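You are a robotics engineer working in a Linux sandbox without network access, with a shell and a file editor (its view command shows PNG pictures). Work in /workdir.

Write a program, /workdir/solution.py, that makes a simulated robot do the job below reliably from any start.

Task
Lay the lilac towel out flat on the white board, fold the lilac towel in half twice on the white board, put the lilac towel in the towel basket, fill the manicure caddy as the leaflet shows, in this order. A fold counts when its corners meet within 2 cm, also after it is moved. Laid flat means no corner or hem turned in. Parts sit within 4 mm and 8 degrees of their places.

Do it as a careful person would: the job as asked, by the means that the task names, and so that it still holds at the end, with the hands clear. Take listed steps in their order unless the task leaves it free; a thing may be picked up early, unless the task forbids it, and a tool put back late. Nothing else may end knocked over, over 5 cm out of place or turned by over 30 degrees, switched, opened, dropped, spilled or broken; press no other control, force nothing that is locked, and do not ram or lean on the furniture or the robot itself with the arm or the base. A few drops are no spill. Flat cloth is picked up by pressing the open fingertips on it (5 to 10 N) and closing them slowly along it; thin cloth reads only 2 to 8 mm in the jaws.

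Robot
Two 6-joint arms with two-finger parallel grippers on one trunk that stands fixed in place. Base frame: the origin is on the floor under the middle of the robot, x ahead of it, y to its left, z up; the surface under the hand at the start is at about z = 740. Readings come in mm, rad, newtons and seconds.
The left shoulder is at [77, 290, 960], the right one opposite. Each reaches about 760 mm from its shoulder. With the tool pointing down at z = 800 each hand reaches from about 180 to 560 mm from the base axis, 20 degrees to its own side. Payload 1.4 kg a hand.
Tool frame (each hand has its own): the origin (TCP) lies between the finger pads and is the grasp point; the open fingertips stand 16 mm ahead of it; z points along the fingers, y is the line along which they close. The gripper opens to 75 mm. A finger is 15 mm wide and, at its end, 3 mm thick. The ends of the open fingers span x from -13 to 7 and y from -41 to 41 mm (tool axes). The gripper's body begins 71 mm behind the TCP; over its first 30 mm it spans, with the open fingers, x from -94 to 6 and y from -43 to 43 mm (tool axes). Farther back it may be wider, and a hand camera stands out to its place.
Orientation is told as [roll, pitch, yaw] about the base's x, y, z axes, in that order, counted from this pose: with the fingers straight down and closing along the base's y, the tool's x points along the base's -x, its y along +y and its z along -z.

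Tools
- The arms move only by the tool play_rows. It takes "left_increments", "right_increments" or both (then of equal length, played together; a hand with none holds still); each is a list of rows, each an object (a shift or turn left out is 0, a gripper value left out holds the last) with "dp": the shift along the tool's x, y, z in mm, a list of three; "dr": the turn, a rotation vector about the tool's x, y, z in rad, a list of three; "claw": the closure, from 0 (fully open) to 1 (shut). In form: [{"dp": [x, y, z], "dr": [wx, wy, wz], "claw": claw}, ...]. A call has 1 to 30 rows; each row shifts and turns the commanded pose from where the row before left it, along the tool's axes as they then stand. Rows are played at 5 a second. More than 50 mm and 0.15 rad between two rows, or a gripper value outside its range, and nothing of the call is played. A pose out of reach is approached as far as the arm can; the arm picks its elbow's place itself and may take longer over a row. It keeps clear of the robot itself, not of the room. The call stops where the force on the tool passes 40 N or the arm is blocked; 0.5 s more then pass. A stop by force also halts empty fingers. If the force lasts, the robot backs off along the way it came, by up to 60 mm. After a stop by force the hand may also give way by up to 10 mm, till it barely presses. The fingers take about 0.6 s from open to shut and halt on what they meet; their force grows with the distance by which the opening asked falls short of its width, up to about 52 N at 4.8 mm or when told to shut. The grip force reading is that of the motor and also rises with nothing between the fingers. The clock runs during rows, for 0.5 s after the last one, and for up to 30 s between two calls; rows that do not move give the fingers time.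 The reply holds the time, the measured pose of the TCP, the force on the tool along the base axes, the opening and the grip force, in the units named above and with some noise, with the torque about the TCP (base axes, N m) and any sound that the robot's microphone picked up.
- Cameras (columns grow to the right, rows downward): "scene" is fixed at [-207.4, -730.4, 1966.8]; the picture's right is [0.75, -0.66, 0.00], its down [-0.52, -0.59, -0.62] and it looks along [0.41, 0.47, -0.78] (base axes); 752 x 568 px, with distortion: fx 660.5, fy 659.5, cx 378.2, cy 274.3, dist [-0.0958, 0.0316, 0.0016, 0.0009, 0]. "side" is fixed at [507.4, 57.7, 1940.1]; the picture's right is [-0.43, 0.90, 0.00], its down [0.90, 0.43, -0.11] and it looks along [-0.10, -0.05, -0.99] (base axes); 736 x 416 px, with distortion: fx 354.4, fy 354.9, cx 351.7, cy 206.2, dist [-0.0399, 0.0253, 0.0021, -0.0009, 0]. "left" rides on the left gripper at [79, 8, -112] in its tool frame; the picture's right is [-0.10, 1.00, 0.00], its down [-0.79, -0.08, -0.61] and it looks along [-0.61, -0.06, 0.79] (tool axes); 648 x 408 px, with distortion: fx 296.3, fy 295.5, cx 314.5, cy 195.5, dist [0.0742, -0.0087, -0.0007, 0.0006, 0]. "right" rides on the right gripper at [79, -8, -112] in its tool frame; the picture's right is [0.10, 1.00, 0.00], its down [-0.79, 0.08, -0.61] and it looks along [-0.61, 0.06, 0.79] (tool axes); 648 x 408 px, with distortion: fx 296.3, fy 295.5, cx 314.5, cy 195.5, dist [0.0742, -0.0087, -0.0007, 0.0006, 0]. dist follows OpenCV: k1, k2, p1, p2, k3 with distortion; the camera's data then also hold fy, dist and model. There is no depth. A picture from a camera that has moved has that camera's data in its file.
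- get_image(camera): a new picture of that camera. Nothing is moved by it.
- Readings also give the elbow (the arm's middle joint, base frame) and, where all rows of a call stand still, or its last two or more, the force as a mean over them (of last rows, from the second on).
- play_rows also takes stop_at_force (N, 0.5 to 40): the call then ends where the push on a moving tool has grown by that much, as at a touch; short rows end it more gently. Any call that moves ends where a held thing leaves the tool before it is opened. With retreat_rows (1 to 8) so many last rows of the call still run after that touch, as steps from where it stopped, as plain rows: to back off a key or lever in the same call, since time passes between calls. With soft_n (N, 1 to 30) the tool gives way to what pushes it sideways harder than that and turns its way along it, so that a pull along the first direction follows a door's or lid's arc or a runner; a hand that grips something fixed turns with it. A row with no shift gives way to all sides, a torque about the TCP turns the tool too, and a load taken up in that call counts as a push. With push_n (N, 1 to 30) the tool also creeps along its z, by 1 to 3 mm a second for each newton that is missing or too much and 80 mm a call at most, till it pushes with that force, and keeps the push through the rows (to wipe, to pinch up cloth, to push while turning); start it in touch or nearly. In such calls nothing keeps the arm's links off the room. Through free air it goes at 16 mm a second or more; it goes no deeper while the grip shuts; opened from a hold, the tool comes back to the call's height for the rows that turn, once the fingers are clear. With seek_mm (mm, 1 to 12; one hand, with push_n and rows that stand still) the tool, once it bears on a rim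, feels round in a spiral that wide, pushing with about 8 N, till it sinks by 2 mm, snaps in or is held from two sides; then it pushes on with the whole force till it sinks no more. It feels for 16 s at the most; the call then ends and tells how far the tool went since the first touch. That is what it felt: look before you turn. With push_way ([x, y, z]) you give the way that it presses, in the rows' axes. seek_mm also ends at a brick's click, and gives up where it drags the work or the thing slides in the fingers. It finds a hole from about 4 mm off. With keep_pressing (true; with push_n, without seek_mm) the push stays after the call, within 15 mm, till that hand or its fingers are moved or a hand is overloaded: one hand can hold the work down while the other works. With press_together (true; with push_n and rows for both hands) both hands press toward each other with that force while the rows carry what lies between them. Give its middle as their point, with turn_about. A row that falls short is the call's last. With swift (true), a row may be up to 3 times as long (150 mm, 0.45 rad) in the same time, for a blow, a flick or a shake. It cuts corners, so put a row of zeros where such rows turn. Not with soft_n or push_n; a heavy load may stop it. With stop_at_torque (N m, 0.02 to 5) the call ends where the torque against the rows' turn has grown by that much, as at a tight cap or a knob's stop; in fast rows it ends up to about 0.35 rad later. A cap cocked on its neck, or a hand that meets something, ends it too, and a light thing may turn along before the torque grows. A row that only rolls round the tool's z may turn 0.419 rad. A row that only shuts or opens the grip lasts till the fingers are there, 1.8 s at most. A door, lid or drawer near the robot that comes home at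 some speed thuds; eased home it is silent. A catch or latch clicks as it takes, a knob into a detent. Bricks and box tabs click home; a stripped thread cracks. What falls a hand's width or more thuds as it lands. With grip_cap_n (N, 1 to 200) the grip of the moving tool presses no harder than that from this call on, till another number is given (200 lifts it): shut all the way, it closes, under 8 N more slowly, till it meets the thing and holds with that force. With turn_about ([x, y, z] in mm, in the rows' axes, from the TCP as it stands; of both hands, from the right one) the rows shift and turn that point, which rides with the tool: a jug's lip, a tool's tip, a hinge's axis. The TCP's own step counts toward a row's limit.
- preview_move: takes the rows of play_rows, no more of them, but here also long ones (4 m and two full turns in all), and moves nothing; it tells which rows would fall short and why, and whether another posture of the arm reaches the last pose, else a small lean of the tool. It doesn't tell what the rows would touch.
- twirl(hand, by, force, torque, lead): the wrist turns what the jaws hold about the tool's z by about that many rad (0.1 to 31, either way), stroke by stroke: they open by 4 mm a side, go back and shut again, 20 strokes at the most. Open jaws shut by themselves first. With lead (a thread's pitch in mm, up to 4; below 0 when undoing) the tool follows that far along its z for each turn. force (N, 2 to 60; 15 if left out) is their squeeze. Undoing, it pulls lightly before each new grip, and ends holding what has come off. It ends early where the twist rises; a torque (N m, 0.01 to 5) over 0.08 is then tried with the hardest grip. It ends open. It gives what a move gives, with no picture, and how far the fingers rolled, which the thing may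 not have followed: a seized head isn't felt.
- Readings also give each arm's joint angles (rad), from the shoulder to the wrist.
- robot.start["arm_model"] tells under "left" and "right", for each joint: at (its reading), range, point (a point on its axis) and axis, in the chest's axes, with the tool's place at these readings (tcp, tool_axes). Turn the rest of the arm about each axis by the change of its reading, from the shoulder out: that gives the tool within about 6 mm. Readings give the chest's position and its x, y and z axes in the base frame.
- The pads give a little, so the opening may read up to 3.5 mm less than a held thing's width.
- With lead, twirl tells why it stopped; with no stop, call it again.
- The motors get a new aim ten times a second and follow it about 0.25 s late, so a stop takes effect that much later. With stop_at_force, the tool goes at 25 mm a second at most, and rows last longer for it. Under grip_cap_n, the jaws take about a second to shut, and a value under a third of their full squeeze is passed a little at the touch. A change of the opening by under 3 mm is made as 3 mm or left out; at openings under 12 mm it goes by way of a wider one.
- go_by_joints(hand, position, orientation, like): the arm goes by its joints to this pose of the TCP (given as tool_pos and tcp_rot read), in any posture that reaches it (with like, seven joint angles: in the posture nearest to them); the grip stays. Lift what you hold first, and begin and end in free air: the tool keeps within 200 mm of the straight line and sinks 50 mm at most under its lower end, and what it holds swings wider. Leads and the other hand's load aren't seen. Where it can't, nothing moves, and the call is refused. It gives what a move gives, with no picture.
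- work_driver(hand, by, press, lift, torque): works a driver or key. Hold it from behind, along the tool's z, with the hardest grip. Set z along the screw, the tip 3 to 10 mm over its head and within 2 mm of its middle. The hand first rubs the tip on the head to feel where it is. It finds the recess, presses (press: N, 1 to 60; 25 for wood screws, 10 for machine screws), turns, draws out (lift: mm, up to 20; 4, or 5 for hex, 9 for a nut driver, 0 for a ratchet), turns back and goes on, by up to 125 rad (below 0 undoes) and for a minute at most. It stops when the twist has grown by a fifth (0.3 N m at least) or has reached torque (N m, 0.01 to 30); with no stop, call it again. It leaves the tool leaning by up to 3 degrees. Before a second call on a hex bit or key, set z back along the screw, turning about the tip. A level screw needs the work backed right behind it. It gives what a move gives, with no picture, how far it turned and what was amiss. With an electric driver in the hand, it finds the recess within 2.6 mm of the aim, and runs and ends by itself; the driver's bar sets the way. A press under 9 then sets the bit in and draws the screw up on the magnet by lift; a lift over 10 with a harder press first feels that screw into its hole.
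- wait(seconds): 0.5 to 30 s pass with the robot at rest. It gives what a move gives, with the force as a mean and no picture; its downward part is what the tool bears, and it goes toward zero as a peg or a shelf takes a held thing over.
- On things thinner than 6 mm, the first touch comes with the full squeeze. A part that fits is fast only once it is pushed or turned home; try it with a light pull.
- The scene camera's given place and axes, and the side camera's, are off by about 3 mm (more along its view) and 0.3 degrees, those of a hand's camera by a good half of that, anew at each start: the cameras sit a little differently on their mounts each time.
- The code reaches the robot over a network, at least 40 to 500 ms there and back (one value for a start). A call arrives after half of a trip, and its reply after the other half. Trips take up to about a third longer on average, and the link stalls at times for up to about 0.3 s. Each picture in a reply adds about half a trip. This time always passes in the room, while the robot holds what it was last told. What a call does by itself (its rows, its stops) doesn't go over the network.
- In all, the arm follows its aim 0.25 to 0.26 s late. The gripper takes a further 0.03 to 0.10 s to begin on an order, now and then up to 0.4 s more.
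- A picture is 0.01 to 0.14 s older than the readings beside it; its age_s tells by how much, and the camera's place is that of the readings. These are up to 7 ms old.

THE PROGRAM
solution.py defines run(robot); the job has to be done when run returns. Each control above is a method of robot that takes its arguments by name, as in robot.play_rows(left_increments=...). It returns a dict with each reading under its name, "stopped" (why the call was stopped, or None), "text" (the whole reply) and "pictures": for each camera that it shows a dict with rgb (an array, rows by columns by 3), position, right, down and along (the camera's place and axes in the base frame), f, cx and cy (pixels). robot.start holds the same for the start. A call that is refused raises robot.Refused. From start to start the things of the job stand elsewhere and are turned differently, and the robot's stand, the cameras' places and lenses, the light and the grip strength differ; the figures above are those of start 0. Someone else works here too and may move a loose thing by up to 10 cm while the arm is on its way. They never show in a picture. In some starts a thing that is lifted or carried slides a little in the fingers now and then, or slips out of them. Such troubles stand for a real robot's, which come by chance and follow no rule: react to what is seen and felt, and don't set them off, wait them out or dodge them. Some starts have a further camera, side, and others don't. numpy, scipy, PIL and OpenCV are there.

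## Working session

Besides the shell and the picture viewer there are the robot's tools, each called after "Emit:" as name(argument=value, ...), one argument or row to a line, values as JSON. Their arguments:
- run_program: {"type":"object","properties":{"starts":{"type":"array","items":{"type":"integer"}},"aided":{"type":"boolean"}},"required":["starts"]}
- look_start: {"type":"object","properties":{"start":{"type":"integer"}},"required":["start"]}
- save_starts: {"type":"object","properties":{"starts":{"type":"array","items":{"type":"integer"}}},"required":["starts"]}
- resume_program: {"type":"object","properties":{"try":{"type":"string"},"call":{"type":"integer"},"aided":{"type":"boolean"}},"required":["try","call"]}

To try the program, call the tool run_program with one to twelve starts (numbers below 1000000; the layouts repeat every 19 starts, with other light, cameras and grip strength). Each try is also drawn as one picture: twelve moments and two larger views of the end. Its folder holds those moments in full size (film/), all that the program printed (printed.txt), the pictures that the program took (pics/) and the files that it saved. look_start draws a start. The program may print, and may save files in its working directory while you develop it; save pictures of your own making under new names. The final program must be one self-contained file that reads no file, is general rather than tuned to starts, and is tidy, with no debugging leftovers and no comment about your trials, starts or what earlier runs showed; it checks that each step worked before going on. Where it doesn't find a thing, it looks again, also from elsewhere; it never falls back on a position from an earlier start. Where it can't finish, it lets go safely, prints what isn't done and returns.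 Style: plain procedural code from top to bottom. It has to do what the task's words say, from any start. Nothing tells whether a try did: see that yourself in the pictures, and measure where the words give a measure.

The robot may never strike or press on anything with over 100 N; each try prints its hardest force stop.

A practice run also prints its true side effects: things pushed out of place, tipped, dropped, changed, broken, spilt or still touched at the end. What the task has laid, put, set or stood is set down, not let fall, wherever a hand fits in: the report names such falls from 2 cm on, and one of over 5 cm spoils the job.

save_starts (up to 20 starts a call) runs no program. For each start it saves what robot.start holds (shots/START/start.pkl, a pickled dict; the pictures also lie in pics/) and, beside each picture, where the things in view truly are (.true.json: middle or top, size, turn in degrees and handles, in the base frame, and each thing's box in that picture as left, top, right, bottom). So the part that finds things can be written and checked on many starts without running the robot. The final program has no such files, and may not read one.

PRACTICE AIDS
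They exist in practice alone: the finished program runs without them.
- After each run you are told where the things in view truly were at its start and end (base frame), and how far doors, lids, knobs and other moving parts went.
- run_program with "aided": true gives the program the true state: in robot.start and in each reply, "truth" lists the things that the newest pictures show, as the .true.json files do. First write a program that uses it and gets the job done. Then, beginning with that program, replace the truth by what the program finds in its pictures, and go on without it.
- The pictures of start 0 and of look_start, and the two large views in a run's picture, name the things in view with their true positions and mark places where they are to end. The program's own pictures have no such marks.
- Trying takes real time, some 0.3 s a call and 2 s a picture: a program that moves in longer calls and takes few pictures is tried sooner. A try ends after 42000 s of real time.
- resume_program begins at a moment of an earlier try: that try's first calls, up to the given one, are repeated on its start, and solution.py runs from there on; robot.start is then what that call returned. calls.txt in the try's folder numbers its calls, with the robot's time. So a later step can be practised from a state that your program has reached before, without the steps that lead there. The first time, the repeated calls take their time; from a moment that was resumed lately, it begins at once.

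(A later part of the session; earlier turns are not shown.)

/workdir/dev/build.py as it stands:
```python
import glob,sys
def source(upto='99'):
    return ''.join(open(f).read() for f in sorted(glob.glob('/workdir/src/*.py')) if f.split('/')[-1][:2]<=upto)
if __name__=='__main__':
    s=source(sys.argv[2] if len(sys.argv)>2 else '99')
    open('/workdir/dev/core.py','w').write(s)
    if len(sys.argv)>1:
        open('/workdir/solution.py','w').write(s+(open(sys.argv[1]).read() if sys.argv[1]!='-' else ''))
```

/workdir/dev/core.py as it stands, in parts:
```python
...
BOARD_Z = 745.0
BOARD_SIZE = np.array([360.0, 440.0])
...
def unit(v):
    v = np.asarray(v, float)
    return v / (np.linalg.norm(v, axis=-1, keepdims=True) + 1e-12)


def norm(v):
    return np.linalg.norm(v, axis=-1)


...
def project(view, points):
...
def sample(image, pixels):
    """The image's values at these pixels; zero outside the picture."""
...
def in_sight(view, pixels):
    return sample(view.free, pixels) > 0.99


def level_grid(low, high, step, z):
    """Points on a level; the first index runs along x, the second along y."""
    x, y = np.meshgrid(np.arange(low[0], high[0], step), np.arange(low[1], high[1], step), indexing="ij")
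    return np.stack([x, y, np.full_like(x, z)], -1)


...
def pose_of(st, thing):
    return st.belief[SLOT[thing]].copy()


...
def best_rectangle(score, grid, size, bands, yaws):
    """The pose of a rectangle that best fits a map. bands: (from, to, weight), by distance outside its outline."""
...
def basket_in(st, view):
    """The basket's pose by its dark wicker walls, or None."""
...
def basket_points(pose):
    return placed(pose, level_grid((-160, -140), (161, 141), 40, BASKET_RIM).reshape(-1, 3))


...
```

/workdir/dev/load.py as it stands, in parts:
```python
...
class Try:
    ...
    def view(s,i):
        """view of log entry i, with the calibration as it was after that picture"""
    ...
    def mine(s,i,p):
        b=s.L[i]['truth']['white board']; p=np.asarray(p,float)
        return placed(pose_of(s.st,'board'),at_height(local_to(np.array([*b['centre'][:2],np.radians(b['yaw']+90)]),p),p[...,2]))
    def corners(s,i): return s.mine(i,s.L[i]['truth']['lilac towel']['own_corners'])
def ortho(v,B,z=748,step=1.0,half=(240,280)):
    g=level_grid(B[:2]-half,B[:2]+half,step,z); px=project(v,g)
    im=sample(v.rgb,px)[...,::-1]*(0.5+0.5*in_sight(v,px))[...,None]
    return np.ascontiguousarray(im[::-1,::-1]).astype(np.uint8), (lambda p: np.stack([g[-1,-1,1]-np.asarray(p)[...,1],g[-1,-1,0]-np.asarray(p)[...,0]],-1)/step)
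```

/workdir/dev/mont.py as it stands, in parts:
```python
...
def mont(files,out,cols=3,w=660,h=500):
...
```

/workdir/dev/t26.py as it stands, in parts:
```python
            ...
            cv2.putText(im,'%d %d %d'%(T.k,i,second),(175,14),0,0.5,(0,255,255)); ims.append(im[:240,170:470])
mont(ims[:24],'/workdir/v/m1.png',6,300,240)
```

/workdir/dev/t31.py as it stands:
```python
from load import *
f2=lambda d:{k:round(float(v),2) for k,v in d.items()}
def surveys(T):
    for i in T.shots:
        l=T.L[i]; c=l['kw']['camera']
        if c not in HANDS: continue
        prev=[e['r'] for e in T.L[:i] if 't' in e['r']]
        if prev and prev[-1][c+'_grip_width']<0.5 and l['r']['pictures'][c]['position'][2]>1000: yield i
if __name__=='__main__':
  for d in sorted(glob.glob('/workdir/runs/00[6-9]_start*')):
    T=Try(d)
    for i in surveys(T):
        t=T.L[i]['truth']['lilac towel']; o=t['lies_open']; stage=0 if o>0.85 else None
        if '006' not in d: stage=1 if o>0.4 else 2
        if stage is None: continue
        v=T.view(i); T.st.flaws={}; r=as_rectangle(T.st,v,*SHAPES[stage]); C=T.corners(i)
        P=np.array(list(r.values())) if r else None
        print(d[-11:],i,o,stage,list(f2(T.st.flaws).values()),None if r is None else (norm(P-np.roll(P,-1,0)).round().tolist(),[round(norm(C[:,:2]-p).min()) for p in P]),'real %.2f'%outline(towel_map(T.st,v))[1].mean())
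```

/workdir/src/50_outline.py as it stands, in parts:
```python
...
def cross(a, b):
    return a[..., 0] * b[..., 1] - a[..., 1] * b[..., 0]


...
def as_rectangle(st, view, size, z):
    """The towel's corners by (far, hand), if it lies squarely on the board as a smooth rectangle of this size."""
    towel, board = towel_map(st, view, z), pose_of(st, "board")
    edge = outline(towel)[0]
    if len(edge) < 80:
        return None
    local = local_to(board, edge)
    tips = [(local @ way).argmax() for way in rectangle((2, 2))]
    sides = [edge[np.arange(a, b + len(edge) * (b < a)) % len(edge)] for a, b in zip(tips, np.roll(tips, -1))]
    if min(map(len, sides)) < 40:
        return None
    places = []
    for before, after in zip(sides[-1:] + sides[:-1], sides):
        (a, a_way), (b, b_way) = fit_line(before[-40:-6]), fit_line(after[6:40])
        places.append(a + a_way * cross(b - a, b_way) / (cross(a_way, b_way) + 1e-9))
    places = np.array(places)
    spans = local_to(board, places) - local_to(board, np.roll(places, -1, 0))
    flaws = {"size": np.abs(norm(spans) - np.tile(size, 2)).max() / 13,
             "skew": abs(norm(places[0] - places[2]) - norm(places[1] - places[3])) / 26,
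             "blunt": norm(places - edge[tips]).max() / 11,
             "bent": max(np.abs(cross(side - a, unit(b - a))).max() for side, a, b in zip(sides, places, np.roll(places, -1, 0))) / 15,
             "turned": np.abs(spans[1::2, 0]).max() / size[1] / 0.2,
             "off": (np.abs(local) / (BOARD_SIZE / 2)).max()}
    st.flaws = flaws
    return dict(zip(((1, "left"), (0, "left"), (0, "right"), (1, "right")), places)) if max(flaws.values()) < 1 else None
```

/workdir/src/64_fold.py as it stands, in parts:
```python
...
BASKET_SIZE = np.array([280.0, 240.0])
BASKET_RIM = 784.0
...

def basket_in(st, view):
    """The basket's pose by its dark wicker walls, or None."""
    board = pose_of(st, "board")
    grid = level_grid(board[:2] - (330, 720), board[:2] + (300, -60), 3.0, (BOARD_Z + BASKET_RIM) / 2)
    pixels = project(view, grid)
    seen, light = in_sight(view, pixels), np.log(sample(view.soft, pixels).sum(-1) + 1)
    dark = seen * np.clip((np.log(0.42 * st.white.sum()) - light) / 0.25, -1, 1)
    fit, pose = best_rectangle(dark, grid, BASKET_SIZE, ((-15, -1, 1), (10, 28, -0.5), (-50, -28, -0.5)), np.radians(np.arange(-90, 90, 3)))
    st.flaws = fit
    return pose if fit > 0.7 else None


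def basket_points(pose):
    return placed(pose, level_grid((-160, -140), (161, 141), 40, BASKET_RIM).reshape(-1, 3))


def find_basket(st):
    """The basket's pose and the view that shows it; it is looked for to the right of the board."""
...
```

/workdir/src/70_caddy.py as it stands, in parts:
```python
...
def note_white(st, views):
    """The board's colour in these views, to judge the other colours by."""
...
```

```bash
cd /workdir; python3 dev/build.py; cd dev; time python3 t31.py
```

```text
006_start12 100 0.98 0 [0.43, 0.16, 1.44, 1.0, 0.15, 0.91] None real 1.00
006_start12 103 0.98 0 [0.97, 0.1, 0.46, 0.45, 0.15, 0.91] ([270.0, 351.0, 271.0, 371.0], [3, 3, 3, 4]) real 1.00
006_start12 204 0.93 0 [0.61, 1.55, 0.44, 1.51, 0.22, 0.86] None real 1.00
006_start13 100 0.97 0 [0.7, 1.19, 0.66, 0.5, 0.12, 0.9] None real 1.00
006_start13 103 0.97 0 [1.2, 0.69, 0.71, 0.46, 0.1, 0.91] None real 1.00
006_start13 206 0.94 0 [3.74, 0.49, 0.63, 0.9, 0.63, 1.09] None real 1.00
006_start14 48 1.0 0 [0.73, 0.04, 0.5, 0.47, 0.16, 0.89] ([278.0, 364.0, 275.0, 374.0], [3, 6, 10, 15]) real 1.00
006_start14 51 1.0 0 [0.73, 0.01, 0.54, 0.48, 0.1, 0.88] ([274.0, 355.0, 274.0, 370.0], [4, 5, 1, 9]) real 1.00
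006_start14 155 0.96 0 [1.59, 0.61, 1.0, 1.2, 0.67, 0.95] None real 1.00
006_start15 73 0.87 0 [4.76, 0.64, 1.76, 2.4, 0.32, 0.85] None real 1.00
006_start15 76 0.87 0 [2.04, 0.21, 0.77, 2.1, 0.3, 0.86] None real 1.00
006_start15 99 0.88 0 [1.54, 0.28, 0.55, 1.09, 0.02, 0.92] None real 1.00
006_start15 102 0.88 0 [1.45, 0.41, 0.61, 1.08, 0.02, 0.93] None real 1.00
/006_start3 72 0.95 0 [1.57, 0.45, 1.06, 1.55, 0.14, 0.94] None real 1.00
/006_start3 75 0.95 0 [1.9, 0.15, 0.98, 1.45, 0.15, 0.93] None real 1.00
/006_start3 97 0.97 0 [0.71, 1.48, 0.78, 0.73, 0.15, 0.96] None real 1.00
/006_start3 100 0.97 0 [0.77, 0.3, 0.89, 0.71, 0.13, 0.96] ([261.0, 354.0, 271.0, 370.0], [1, 4, 1, 2]) real 1.00
/006_start6 94 0.97 0 [1.1, 0.21, 0.58, 0.98, 0.52, 1.06] None real 1.00
/006_start6 97 0.97 0 [0.56, 0.23, 0.4, 0.99, 0.5, 1.07] None real 0.99
007_start14 23 0.47 1 [3.86, 0.29, 1.85, 1.95, 0.6, 0.92] None real 1.00
007_start14 26 0.47 1 [2.43, 0.25, 1.39, 2.03, 0.58, 0.94] None real 1.00
007_start14 45 0.27 2 [2.32, 1.1, 1.47, 1.26, 0.79, 0.87] None real 1.00
007_start14 48 0.27 2 [1.98, 0.71, 2.04, 1.23, 0.74, 0.87] None real 1.00
008_start14 23 0.51 1 [1.13, 0.11, 1.01, 1.03, 0.15, 0.88] None real 1.00
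008_start14 26 0.51 1 [0.75, 0.09, 0.72, 0.76, 0.12, 0.89] ([139.0, 371.0, 150.0, 363.0], [10, 122, 138, 9]) real 1.00
008_start14 45 0.26 2 [1.42, 0.58, 1.17, 0.99, 0.52, 0.86] None real 1.00
008_start14 48 0.26 2 [0.9, 0.59, 1.21, 0.65, 0.25, 0.85] None real 1.00
009_start14 17 0.27 2 [3.74, 0.04, 1.01, 0.96, 0.6, 0.57] None real 1.00
real	0m3.332s
user	0m3.224s
sys	0m0.362s
```

```bash
cd /workdir/dev; cat mont.py; cat > t32.py <<'E'
from load import *
ims=[]
for d,i in [('006_start12',103),('006_start12',100),('006_start12',204),('006_start13',103),('006_start13',206),('006_start14',51),('006_start14',155),('006_start15',102),('006_start3',75),('006_start3',100),('006_start6',97),('006_start15',76)]:
    T=Try('/workdir/runs/'+d); v=T.view(i); B=pose_of(T.st,'board')
    im,px=ortho(v,B,step=1.3,half=(215,250)); 
    for c in T.corners(i): cv2.circle(im,tuple(int(a) for a in px(c)),3,(0,0,255),1)
    cv2.putText(im,'%s %d %.2f'%(d[4:],i,T.L[i]['truth']['lilac towel']['lies_open']),(4,14),0,0.5,(0,0,0),1)
    ims.append(im)
    print(d,i,{k:v for k,v in T.L[i]['truth']['lilac towel'].items() if k not in('box','own_corners','name')}) if i==103 else 0
rows=[np.hstack(ims[k:k+4]) for k in range(0,12,4)]
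cv2.imwrite('/workdir/v/m1.png',np.vstack(rows))
E
python3 t32.py
```

```text
import cv2, numpy as np, sys
def mont(files,out,cols=3,w=660,h=500):
    ims=[]
    for f in files:
        im=cv2.imread(f) if isinstance(f,str) else f
        s=min(w/im.shape[1],h/im.shape[0])
        im=cv2.resize(im,None,fx=s,fy=s,interpolation=cv2.INTER_AREA if s<1 else cv2.INTER_CUBIC)
        c=np.zeros((h,w,3),np.uint8); c[:im.shape[0],:im.shape[1]]=im
        if isinstance(f,str): cv2.putText(c,f[-30:],(4,14),0,0.45,(0,255,255),1)
        ims.append(c)
    while len(ims)%cols: ims.append(np.zeros((h,w,3),np.uint8))
    cv2.imwrite(out,np.vstack([np.hstack(ims[i:i+cols]) for i in range(0,len(ims),cols)]))
if __name__=='__main__':
    mont(sys.argv[5:],sys.argv[1],int(sys.argv[2]),int(sys.argv[3]),int(sys.argv[4]))
006_start12 103 {'centre': [447.0, -47.0, 748.0], 'corners': [[323.0, -232.0, 762.0], [590.0, -225.0, 749.0], [570.0, 144.0, 748.0], [299.0, 120.0, 752.0]], 'top_z': 762.0, 'lies_open': 0.98}
006_start13 103 {'centre': [398.0, 1.0, 748.0], 'corners': [[264.0, -180.0, 764.0], [533.0, -176.0, 752.0], [527.0, 192.0, 748.0], [257.0, 166.0, 748.0]], 'top_z': 764.0, 'lies_open': 0.97}
```

View /workdir/v/m1.png

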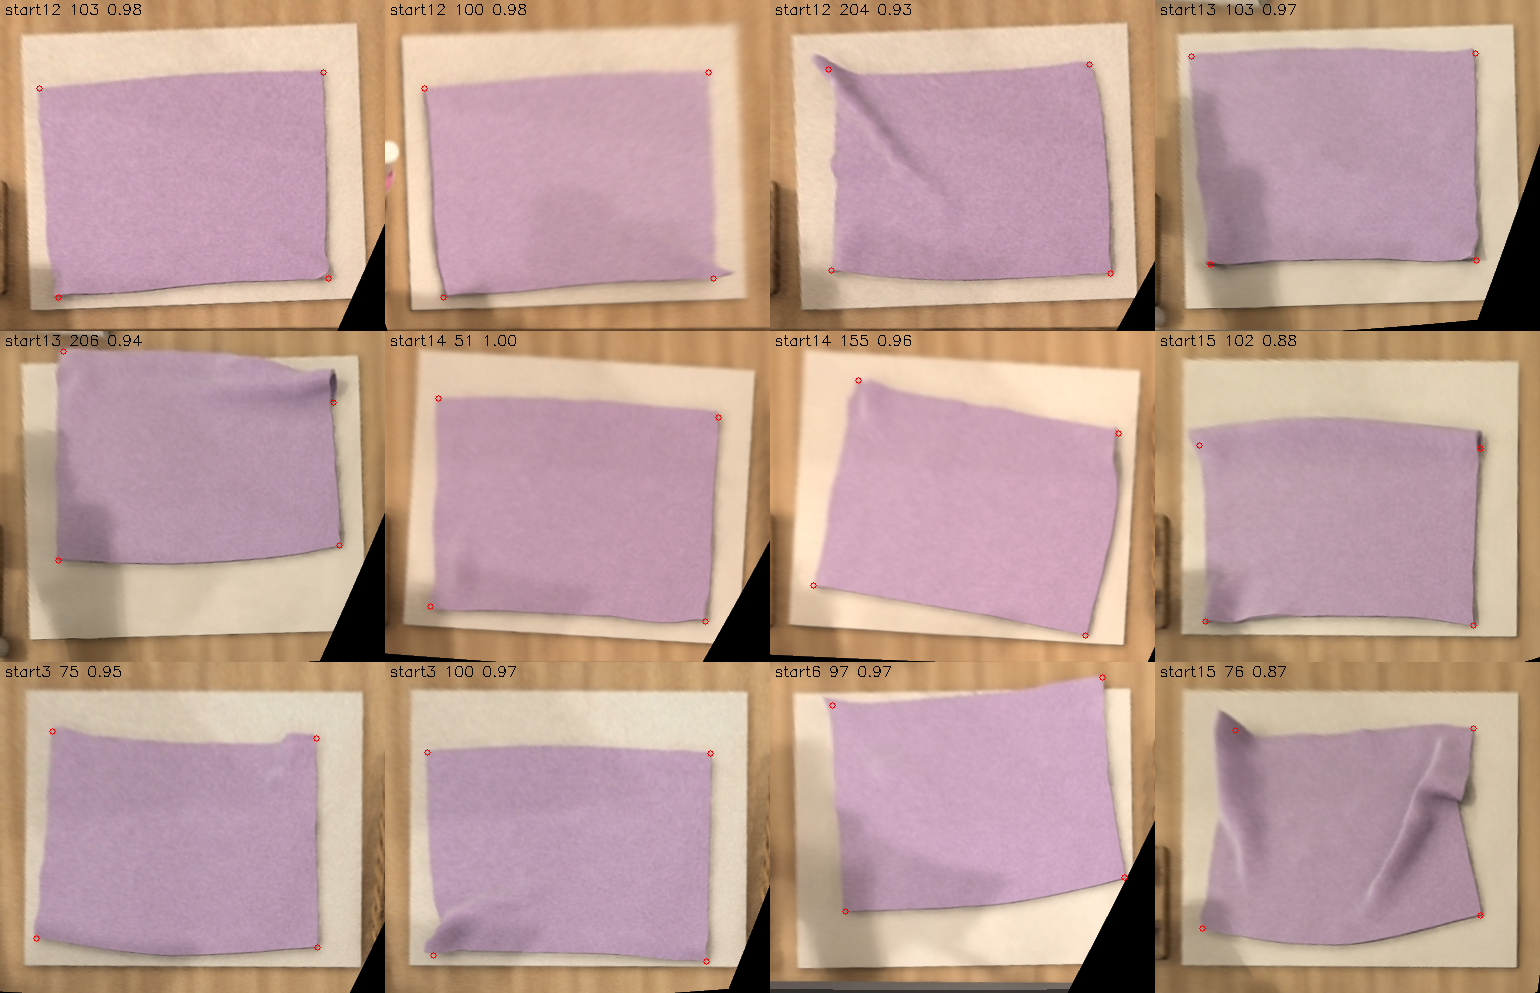

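```bash
cd /workdir; python3 - <<'E'
s=open('src/50_outline.py').read()
old=s[s.index('    flaws = {"size"'):s.index('    st.flaws = flaws')]
new='''    flaws = {"area": abs(towel.area / np.prod(size) - 1) * size[0] / 13,
             "size": np.abs(norm(spans) - np.tile(size, 2)).max() / 21,
             "skew": abs(norm(places[0] - places[2]) - norm(places[1] - places[3])) / 42,
             "blunt": norm(places - edge[tips]).max() / 16,
             "bent": max(np.abs(cross(side - a, unit(b - a))).max() for side, a, b in zip(sides, places, np.roll(places, -1, 0))) / 18,
             "turned": np.abs(spans[1::2, 0]).max() / size[1] / 0.2,
             "off": (np.abs(local) / (BOARD_SIZE / 2)).max()}
'''
s=s.replace(old,new)
open('src/50_outline.py','w').write(s)
E
sed -i "s/'real %.2f'%outline(towel_map(T.st,v))\[1\].mean()/'area %.3f'%(towel_map(T.st,v,SHAPES[stage][1]).area\/100300*2**stage)/" dev/t31.py; python3 dev/build.py; cd dev; python3 t31.py
```

```text
006_start12 100 0.98 0 [0.27, 0.27, 0.1, 0.99, 0.83, 0.15, 0.91] ([272.0, 358.0, 267.0, 369.0], [2, 2, 5, 2]) area 0.996
006_start12 103 0.98 0 [0.21, 0.6, 0.06, 0.31, 0.37, 0.15, 0.91] ([270.0, 351.0, 271.0, 371.0], [3, 3, 3, 4]) area 0.993
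006_start12 204 0.93 0 [0.74, 0.38, 0.96, 0.3, 1.26, 0.22, 0.86] None area 0.949
006_start13 100 0.97 0 [0.04, 0.43, 0.73, 0.45, 0.42, 0.12, 0.9] ([275.0, 355.0, 269.0, 369.0], [3, 4, 13, 2]) area 0.986
006_start13 103 0.97 0 [0.07, 0.75, 0.43, 0.49, 0.39, 0.1, 0.91] ([274.0, 348.0, 271.0, 370.0], [5, 2, 1, 3]) area 0.987
006_start13 206 0.94 0 [0.51, 2.32, 0.3, 0.43, 0.75, 0.63, 1.09] None area 0.959
006_start14 48 1.0 0 [0.77, 0.45, 0.03, 0.34, 0.4, 0.16, 0.89] ([278.0, 364.0, 275.0, 374.0], [3, 6, 10, 15]) area 1.020
006_start14 51 1.0 0 [0.37, 0.45, 0.01, 0.37, 0.4, 0.1, 0.88] ([274.0, 355.0, 274.0, 370.0], [4, 5, 1, 9]) area 1.001
006_start14 155 0.96 0 [0.34, 0.99, 0.38, 0.68, 1.0, 0.67, 0.95] None area 0.967
006_start15 73 0.87 0 [2.28, 2.95, 0.4, 1.21, 2.0, 0.32, 0.85] None area 0.876
006_start15 76 0.87 0 [1.77, 1.26, 0.13, 0.53, 1.75, 0.3, 0.86] None area 0.900
006_start15 99 0.88 0 [1.75, 0.95, 0.17, 0.38, 0.91, 0.02, 0.92] None area 0.901
006_start15 102 0.88 0 [1.74, 0.89, 0.25, 0.42, 0.9, 0.02, 0.93] None area 0.902
/006_start3 72 0.95 0 [0.07, 0.97, 0.28, 0.73, 1.29, 0.14, 0.94] None area 0.987
/006_start3 75 0.95 0 [0.19, 1.18, 0.09, 0.67, 1.21, 0.15, 0.93] None area 0.974
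/006_start3 97 0.97 0 [0.18, 0.44, 0.91, 0.54, 0.61, 0.15, 0.96] ([262.0, 357.0, 268.0, 373.0], [4, 16, 17, 2]) area 0.975
/006_start3 100 0.97 0 [0.33, 0.47, 0.19, 0.61, 0.59, 0.13, 0.96] ([261.0, 354.0, 271.0, 370.0], [1, 4, 1, 2]) area 0.968
/006_start6 94 0.97 0 [0.42, 0.68, 0.13, 0.4, 0.82, 0.52, 1.06] None area 0.964
/006_start6 97 0.97 0 [0.19, 0.35, 0.14, 0.27, 0.82, 0.5, 1.07] None area 0.974
007_start14 23 0.47 1 [0.55, 2.39, 0.18, 1.27, 1.63, 0.6, 0.92] None area 0.970
007_start14 26 0.47 1 [0.9, 1.5, 0.16, 0.95, 1.69, 0.58, 0.94] None area 0.937
007_start14 45 0.27 2 [0.9, 1.43, 0.68, 1.01, 1.05, 0.79, 0.87] None area 1.148
007_start14 48 0.27 2 [0.55, 1.22, 0.44, 1.4, 1.02, 0.74, 0.87] None area 1.114
008_start14 23 0.51 1 [0.39, 0.7, 0.07, 0.69, 0.86, 0.15, 0.88] ([142.0, 375.0, 155.0, 364.0], [10, 120, 139, 15]) area 1.059
008_start14 26 0.51 1 [0.13, 0.46, 0.05, 0.49, 0.64, 0.12, 0.89] ([139.0, 371.0, 150.0, 363.0], [10, 122, 138, 9]) area 1.010
008_start14 45 0.26 2 [1.98, 0.88, 0.36, 0.8, 0.83, 0.52, 0.86] None area 1.252
008_start14 48 0.26 2 [0.5, 0.56, 0.36, 0.83, 0.54, 0.25, 0.85] ([140.0, 185.0, 155.0, 195.0], [8, 127, 214, 173]) area 1.109
009_start14 17 0.27 2 [0.68, 2.32, 0.02, 0.7, 0.8, 0.6, 0.57] None area 1.126
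```

```bash
cd /workdir/dev; grep -n "def note_white" -A14 ../src/70_caddy.py; cat > t33.py <<'E'
from load import *
for d in sorted(glob.glob('/workdir/runs/00[69]_start*'))+sorted(glob.glob('/workdir/runs/010_start*'))[:4]:
    T=Try(d); n=0
    for i in T.shots:
        if T.L[i]['kw']['camera']!='right' or 'towel basket' not in T.L[i]['truth']: continue
        v=T.view(i); b=T.L[i]['truth']['towel basket']; c=T.mine(i,b['centre'])
        seen=in_sight(v,project(v,basket_points([*c[:2],0]))).mean()
        if seen<0.6: continue
        note_white(T.st,[v]); p=basket_in(T.st,v)
        print(d[-11:],i,'seen %.2f fit %.2f'%(seen,T.st.flaws),None if p is None else (p[:2]-c[:2],np.degrees(p[2]-pose_of(T.st,'board')[2]).round(),round(b['yaw']-T.L[i]['truth']['white board']['yaw'])),T.st.white); n+=1
        if n>1: break
E
python3 t33.py
```

```text
41:def note_white(st, views):
42-    """The board's colour in these views, to judge the other colours by."""
43-    points = placed(pose_of(st, "board"), level_grid(15 - BOARD_SIZE / 2, BOARD_SIZE / 2 - 10, 10, BOARD_Z))
44-    colours = np.concatenate([sample(view.soft, project(view, points))[in_sight(view, project(view, points))] for view in views])
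45-    colours = colours[lilac(colours) < 0.05]
46-    if len(colours) > 60:
47-        st.white = np.median(colours, 0)
48-
49-
50-def tints(st, view):
51-    """For each tint, how likely each pixel is to have it."""
52-    logs = np.log(view.soft / st.white).astype(np.float32)
53-    looks = np.stack([logs[..., 0] - logs[..., 1], logs[..., 2] - logs[..., 1], logs.mean(-1)], -1)
54-    likes = {name: (1 + (((looks - tint[:3]) / tint[3:]) ** 2).sum(-1) / 5) ** -4 for name, tint in TINTS.items()}
55-    total = sum(likes.values()) + 0.002
006_start12 138 seen 0.67 fit 0.59 None [236.  212.2 188.4]
```

```bash
cd /workdir/dev; cat > t33.py <<'E'
from load import *
ims=[]
for d in sorted(glob.glob('/workdir/runs/00[5-9]_start*')):
    try: T=Try(d)
    except Exception as e: continue
    n=0
    for i in T.shots:
        if 'towel basket' not in T.L[i]['truth']: continue
        try: v=T.view(i)
        except Exception: continue
        b=T.L[i]['truth']['towel basket']; c=T.mine(i,b['centre'])
        seen=in_sight(v,project(v,basket_points([*c[:2],0]))).mean()
        if seen<0.55: continue
        note_white(T.st,[v]); p=basket_in(T.st,v)
        print(d[-11:],i,v.name,'seen %.2f fit %.2f'%(seen,T.st.flaws),None if p is None else (p[:2]-c[:2],np.degrees(p[2]-pose_of(T.st,'board')[2]).round(),round(b['yaw']-T.L[i]['truth']['white board']['yaw'])),T.st.white); n+=1
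        ims.append(ortho(v,c,765,1.5,(260,260))[0])
        if n>1: break
mont(ims[:12],'/workdir/v/m1.png',4,346,346)
E
python3 t33.py
```

```text
/005_start0 22 scene seen 1.00 fit 0.95 (array([-9.7, -5.2]), np.float64(-5.0), -3) [224.6 205.8 187.5]
/005_start0 23 side seen 1.00 fit 0.75 (array([-6.7,  6.8]), np.float64(-2.0), -3) [209.5 197.5 183.3]
/005_start1 2 left seen 0.97 fit 1.02 (array([-8.3, 16.3]), np.float64(-4.0), -2) [233.4 216.8 195.7]
/005_start1 22 scene seen 0.93 fit 1.21 (array([-14.2,   1.3]), np.float64(-3.0), -2) [246.1 212.8 177.4]
005_start10 2 left seen 0.92 fit 0.94 (array([-5.2, 24.6]), np.float64(6.0), 5) [222.1 207.3 184.6]
005_start10 22 scene seen 1.00 fit 1.19 (array([1. , 4.1]), np.float64(5.0), 5) [240.7 222.7 198. ]
005_start11 2 left seen 0.81 fit 0.87 (array([-3.2, 18.9]), np.float64(0.0), -3) [203.8 198.4 190.9]
005_start11 22 scene seen 1.00 fit 1.14 (array([-8.4, -1.8]), np.float64(-3.0), -3) [211.1 202.1 193.4]
/005_start2 2 left seen 0.76 fit 0.78 (array([ 1.6, 21.9]), np.float64(2.0), 3) [189.1 178.2 159.2]
/005_start2 26 side seen 0.90 fit 0.59 None [233.2 213.  187.4]
/005_start3 22 scene seen 1.00 fit 0.59 None [257.2 235.6 208.3]
/005_start3 23 side seen 0.61 fit 0.52 None [242.1 223.6 200.7]
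/005_start4 2 left seen 0.78 fit 0.91 (array([-1.8, 19.1]), np.float64(2.0), 3) [230.6 212.  189.1]
/005_start4 22 scene seen 0.65 fit 0.56 None [206.9 191.2 169.8]
/005_start5 2 left seen 0.75 fit 0.73 (array([-10.4,  26.2]), np.float64(-1.0), -3) [218.1 214.7 198. ]
/005_start5 22 side seen 0.57 fit 0.50 None [246.1 223.3 195.4]
/005_start6 2 left seen 1.00 fit 1.00 (array([-1.5, 21.8]), np.float64(-0.0), 0) [230.8 218.3 196.6]
/005_start6 22 scene seen 0.61 fit 0.71 (array([ -7.2, -11.1]), np.float64(2.0), 0) [257.1 256.9 243.6]
/005_start7 2 left seen 0.58 fit 0.90 (array([-8.3, 13.9]), np.float64(-9.0), -6) [223.8 203.6 177.9]
/005_start7 22 scene seen 1.00 fit 0.99 (array([ 0.2, -7. ]), np.float64(-6.0), -6) [255.4 237.2 210.4]
/005_start8 2 left seen 0.86 fit 0.91 (array([-7.1, 19.9]), np.float64(-3.0), -2) [231.1 204.4 176.9]
/005_start8 28 side seen 0.97 fit 0.69 None [220.1 210.2 193.5]
/005_start9 20 scene seen 1.00 fit 1.10 (array([21.4,  2.5]), np.float64(5.0), 2) [239.8 221.6 197.4]
/006_start0 2 left seen 0.92 fit 0.94 (array([-2.8, 28. ]), np.float64(-2.0), -3) [218.6 202.5 189.4]
/006_start0 20 left seen 0.74 fit 0.88 (array([-4.7, 15.9]), np.float64(-5.0), -3) [217.8 202.3 189.6]
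006_start12 2 left seen 0.94 fit 0.84 (array([-3.6, 35. ]), np.float64(-5.0), -4) [212.9 189.2 165. ]
006_start12 20 left seen 0.90 fit 0.90 (array([-5.7, 35.1]), np.float64(-2.0), -4) [215.8 192.  167.9]
006_start13 21 left seen 0.89 fit 0.81 (array([-8.9, 33.3]), np.float64(-1.0), -3) [207.2 189.8 163.8]
006_start13 39 scene seen 0.94 fit 0.67 None [235.6 213.2 185.1]
006_start14 20 left seen 0.68 fit 0.84 (array([-4.2, 15.7]), np.float64(4.0), 3) [223.  207.1 182. ]
006_start14 40 scene seen 1.00 fit 0.94 (array([ 1.7, -8.3]), np.float64(4.0), 3) [230.4 217.  196.9]
006_start15 2 left seen 0.75 fit 0.74 (array([-1.9, 16.5]), np.float64(1.0), 1) [252.5 241.3 213.2]
006_start15 20 left seen 0.82 fit 0.83 (array([-5.6, 19.8]), np.float64(0.0), 1) [241.7 230.8 204.3]
006_start16 2 left seen 1.00 fit 0.86 (array([-2.1, 32.1]), np.float64(-4.0), -6) [198.6 204.1 195.3]
006_start16 20 left seen 0.99 fit 0.97 (array([-3.5, 28.9]), np.float64(-4.0), -6) [195.  201.2 192. ]
006_start17 2 left seen 0.93 fit 0.88 (array([-8.6, 24.2]), np.float64(-2.0), -3) [230.9 207.3 181.5]
006_start17 20 left seen 0.65 fit 0.62 None [205.7 184.2 161.1]
006_start18 2 left seen 0.67 fit 0.80 (array([-10.3,  18.6]), np.float64(-4.0), 0) [223.7 207.7 183.4]
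006_start18 20 left seen 0.85 fit 0.84 (array([-7.4, 18.9]), np.float64(-2.0), 0) [228.3 211.1 185.6]
/006_start3 2 left seen 0.97 fit 1.16 (array([-5.9, 14.1]), np.float64(-5.0), -4) [255.9 246.8 223.5]
/006_start3 20 left seen 1.00 fit 0.77 (array([-3.4, 35.7]), np.float64(-6.0), -4) [257.  256.2 240. ]
/006_start6 2 left seen 0.56 fit 0.76 (array([-0.8, 15.7]), np.float64(-0.0), 0) [234.6 222.6 201.5]
/006_start6 40 left seen 1.00 fit 0.86 (array([-3.9, 27.9]), np.float64(-1.0), 0) [241.4 228.9 205.2]
/006_start8 2 left seen 0.81 fit 0.87 (array([-4.4, 22.9]), np.float64(0.0), -2) [233.5 206.5 179. ]
/006_start8 29 left seen 0.58 fit 0.83 (array([-6.5, 17.2]), np.float64(-3.0), -2) [233.5 207.  179.5]
/006_start9 2 left seen 0.90 fit 0.99 (array([ 2.3, 26.7]), np.float64(2.0), 2) [224.  194.5 161.2]
/006_start9 20 left seen 0.88 fit 0.85 (array([ 2. , 23.7]), np.float64(1.0), 2) [251.1 218.3 180.8]
007_start14 23 left seen 0.83 fit 0.70 None [206.2 190.7 168.1]
007_start14 45 left seen 0.83 fit 0.86 (array([-4.8, 33.8]), np.float64(3.0), 3) [204.2 189.7 166.8]
008_start14 23 left seen 0.72 fit 0.78 (array([-4.3, 36.7]), np.float64(4.0), 3) [206.9 191.3 169. ]
008_start14 45 left seen 0.78 fit 0.77 (array([-4.6, 36.8]), np.float64(4.0), 3) [204.4 189.7 167.3]
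009_start14 7 scene seen 1.00 fit 0.97 (array([ 1.4, -8.2]), np.float64(4.0), 3) [234.6 221.3 201.2]
```

View /workdir/v/m1.png

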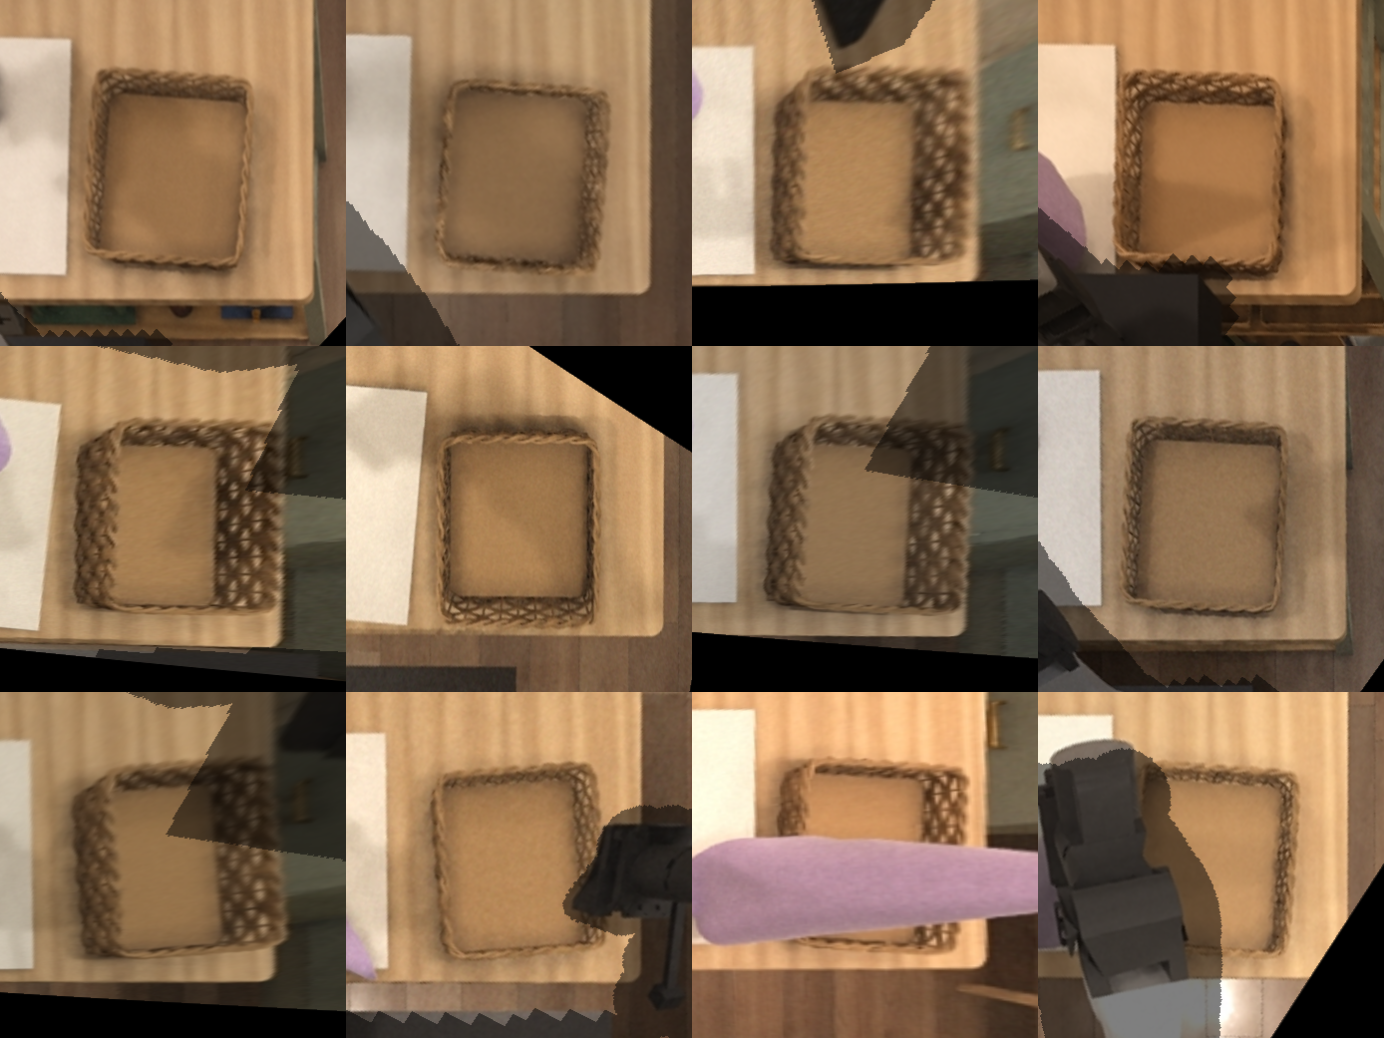

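```bash
cd /workdir; python3 - <<'E'
s=open('src/64_fold.py').read()
old=s[s.index('def basket_in'):s.index('def basket_points')]
new='''def basket_in(st, view):
    """The basket's pose, or None: its wicker walls are rough and dark from foot to rim."""
    board, walls = pose_of(st, "board"), 1.0
    light = np.log(view.soft.sum(-1))
    for z in (BOARD_Z + 6, BASKET_RIM - 20, BASKET_RIM - 6):
        grid = level_grid(board[:2] - (330, 720), board[:2] + (300, -60), 2.0, z)
        pixels = project(view, grid)
        level = sample(light, pixels)
        rough = cv2.GaussianBlur(np.abs(level - cv2.medianBlur(level, 5)), (0, 0), 1.5)
        dark = np.log(0.5 * st.white.sum()) - cv2.GaussianBlur(level, (0, 0), 1.0)
        walls = np.minimum(walls, in_sight(view, pixels) * np.clip(np.minimum(rough / 0.012, 1 + dark / 0.2), 0, 1))
    fit, pose = best_rectangle(walls, grid, BASKET_SIZE, ((-15, -3, 1), (6, 22, -0.5), (-42, -26, -0.5)), np.radians(np.arange(-90, 90, 3)))
    st.flaws = fit
    return pose if fit > 0.4 else None


'''
open('src/64_fold.py','w').write(s.replace(old,new))
E
python3 dev/build.py; cd dev; sed -i "s/None if p is None else (p\[:2\]-c\[:2\].*; n+=1/None if p is None else (*(p[:2]-c[:2]).round().astype(int).tolist(),round(np.degrees(p[2]-pose_of(T.st,'board')[2])-(b['yaw']-T.L[i]['truth']['white board']['yaw']))),end=' | '); n+=1/; s/print(d\[-11:\],i,v.name,'seen %.2f fit %.2f'/print(v.name,'%.1f %.2f'/" t33.py; time python3 t33.py
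```

```text
scene 1.0 0.62 (-3, 1, 1) | side 1.0 0.73 (-7, 1, 1) | left 1.0 0.57 (-5, 4, -2) | scene 0.9 0.64 (-7, 8, -1) | left 0.9 0.58 (-3, 8, 1) | scene 1.0 0.62 (-3, 2, 3) | left 0.8 0.50 (-3, 7, 0) | scene 1.0 0.71 (-3, 5, 0) | left 0.8 0.45 (5, 4, 2) | side 0.9 0.52 (1, 8, 2) | scene 1.0 0.42 (11, 0, 1) | side 0.6 0.41 (1, 4, 1) | left 0.8 0.61 (-4, 5, -1) | scene 0.7 0.29 None | left 0.8 0.51 (4, 5, 2) | side 0.6 0.40 None | left 1.0 0.47 (0, 4, 0) | scene 0.6 0.34 None | left 0.6 0.34 None | scene 1.0 0.70 (2, 0, 0) | left 0.9 0.48 (-4, 4, -1) | side 1.0 0.62 (-5, -2, -1) | scene 1.0 0.67 (16, 2, 0) | left 0.9 0.55 (1, 7, 1) | left 0.7 0.51 (0, 3, 1) | left 0.9 0.37 None | left 0.9 0.40 None | left 0.9 0.46 (-1, 10, -1) | scene 0.9 0.48 (3, 6, 2) | left 0.7 0.47 (-1, 4, 1) | scene 1.0 0.66 (5, -2, 1) | left 0.8 0.44 (-2, 3, 0) | left 0.8 0.42 (-2, 3, -1) | left 1.0 0.38 None | left 1.0 0.48 (-1, 8, 2) | left 0.9 0.54 (-7, 3, 1) | left 0.7 0.35 None | left 0.7 0.37 None | left 0.8 0.43 (-10, 5, -2) | left 1.0 0.57 (-2, 1, -1) | left 1.0 0.37 None | left 0.6 0.27 None | left 1.0 0.42 (0, 6, -1) | left 0.8 0.43 (-2, 4, 2) | left 0.6 0.43 (-2, 4, 2) | left 0.9 0.57 (3, 8, 0) | left 0.9 0.58 (1, 8, -1) | left 0.8 0.39 None | left 0.8 0.48 (0, 8, 0) | left 0.7 0.44 (-1, 8, 1) | left 0.8 0.49 (0, 8, 1) | scene 1.0 0.65 (6, -2, 1) | 
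real	0m34.059s
user	0m33.336s
sys	0m0.552s
```

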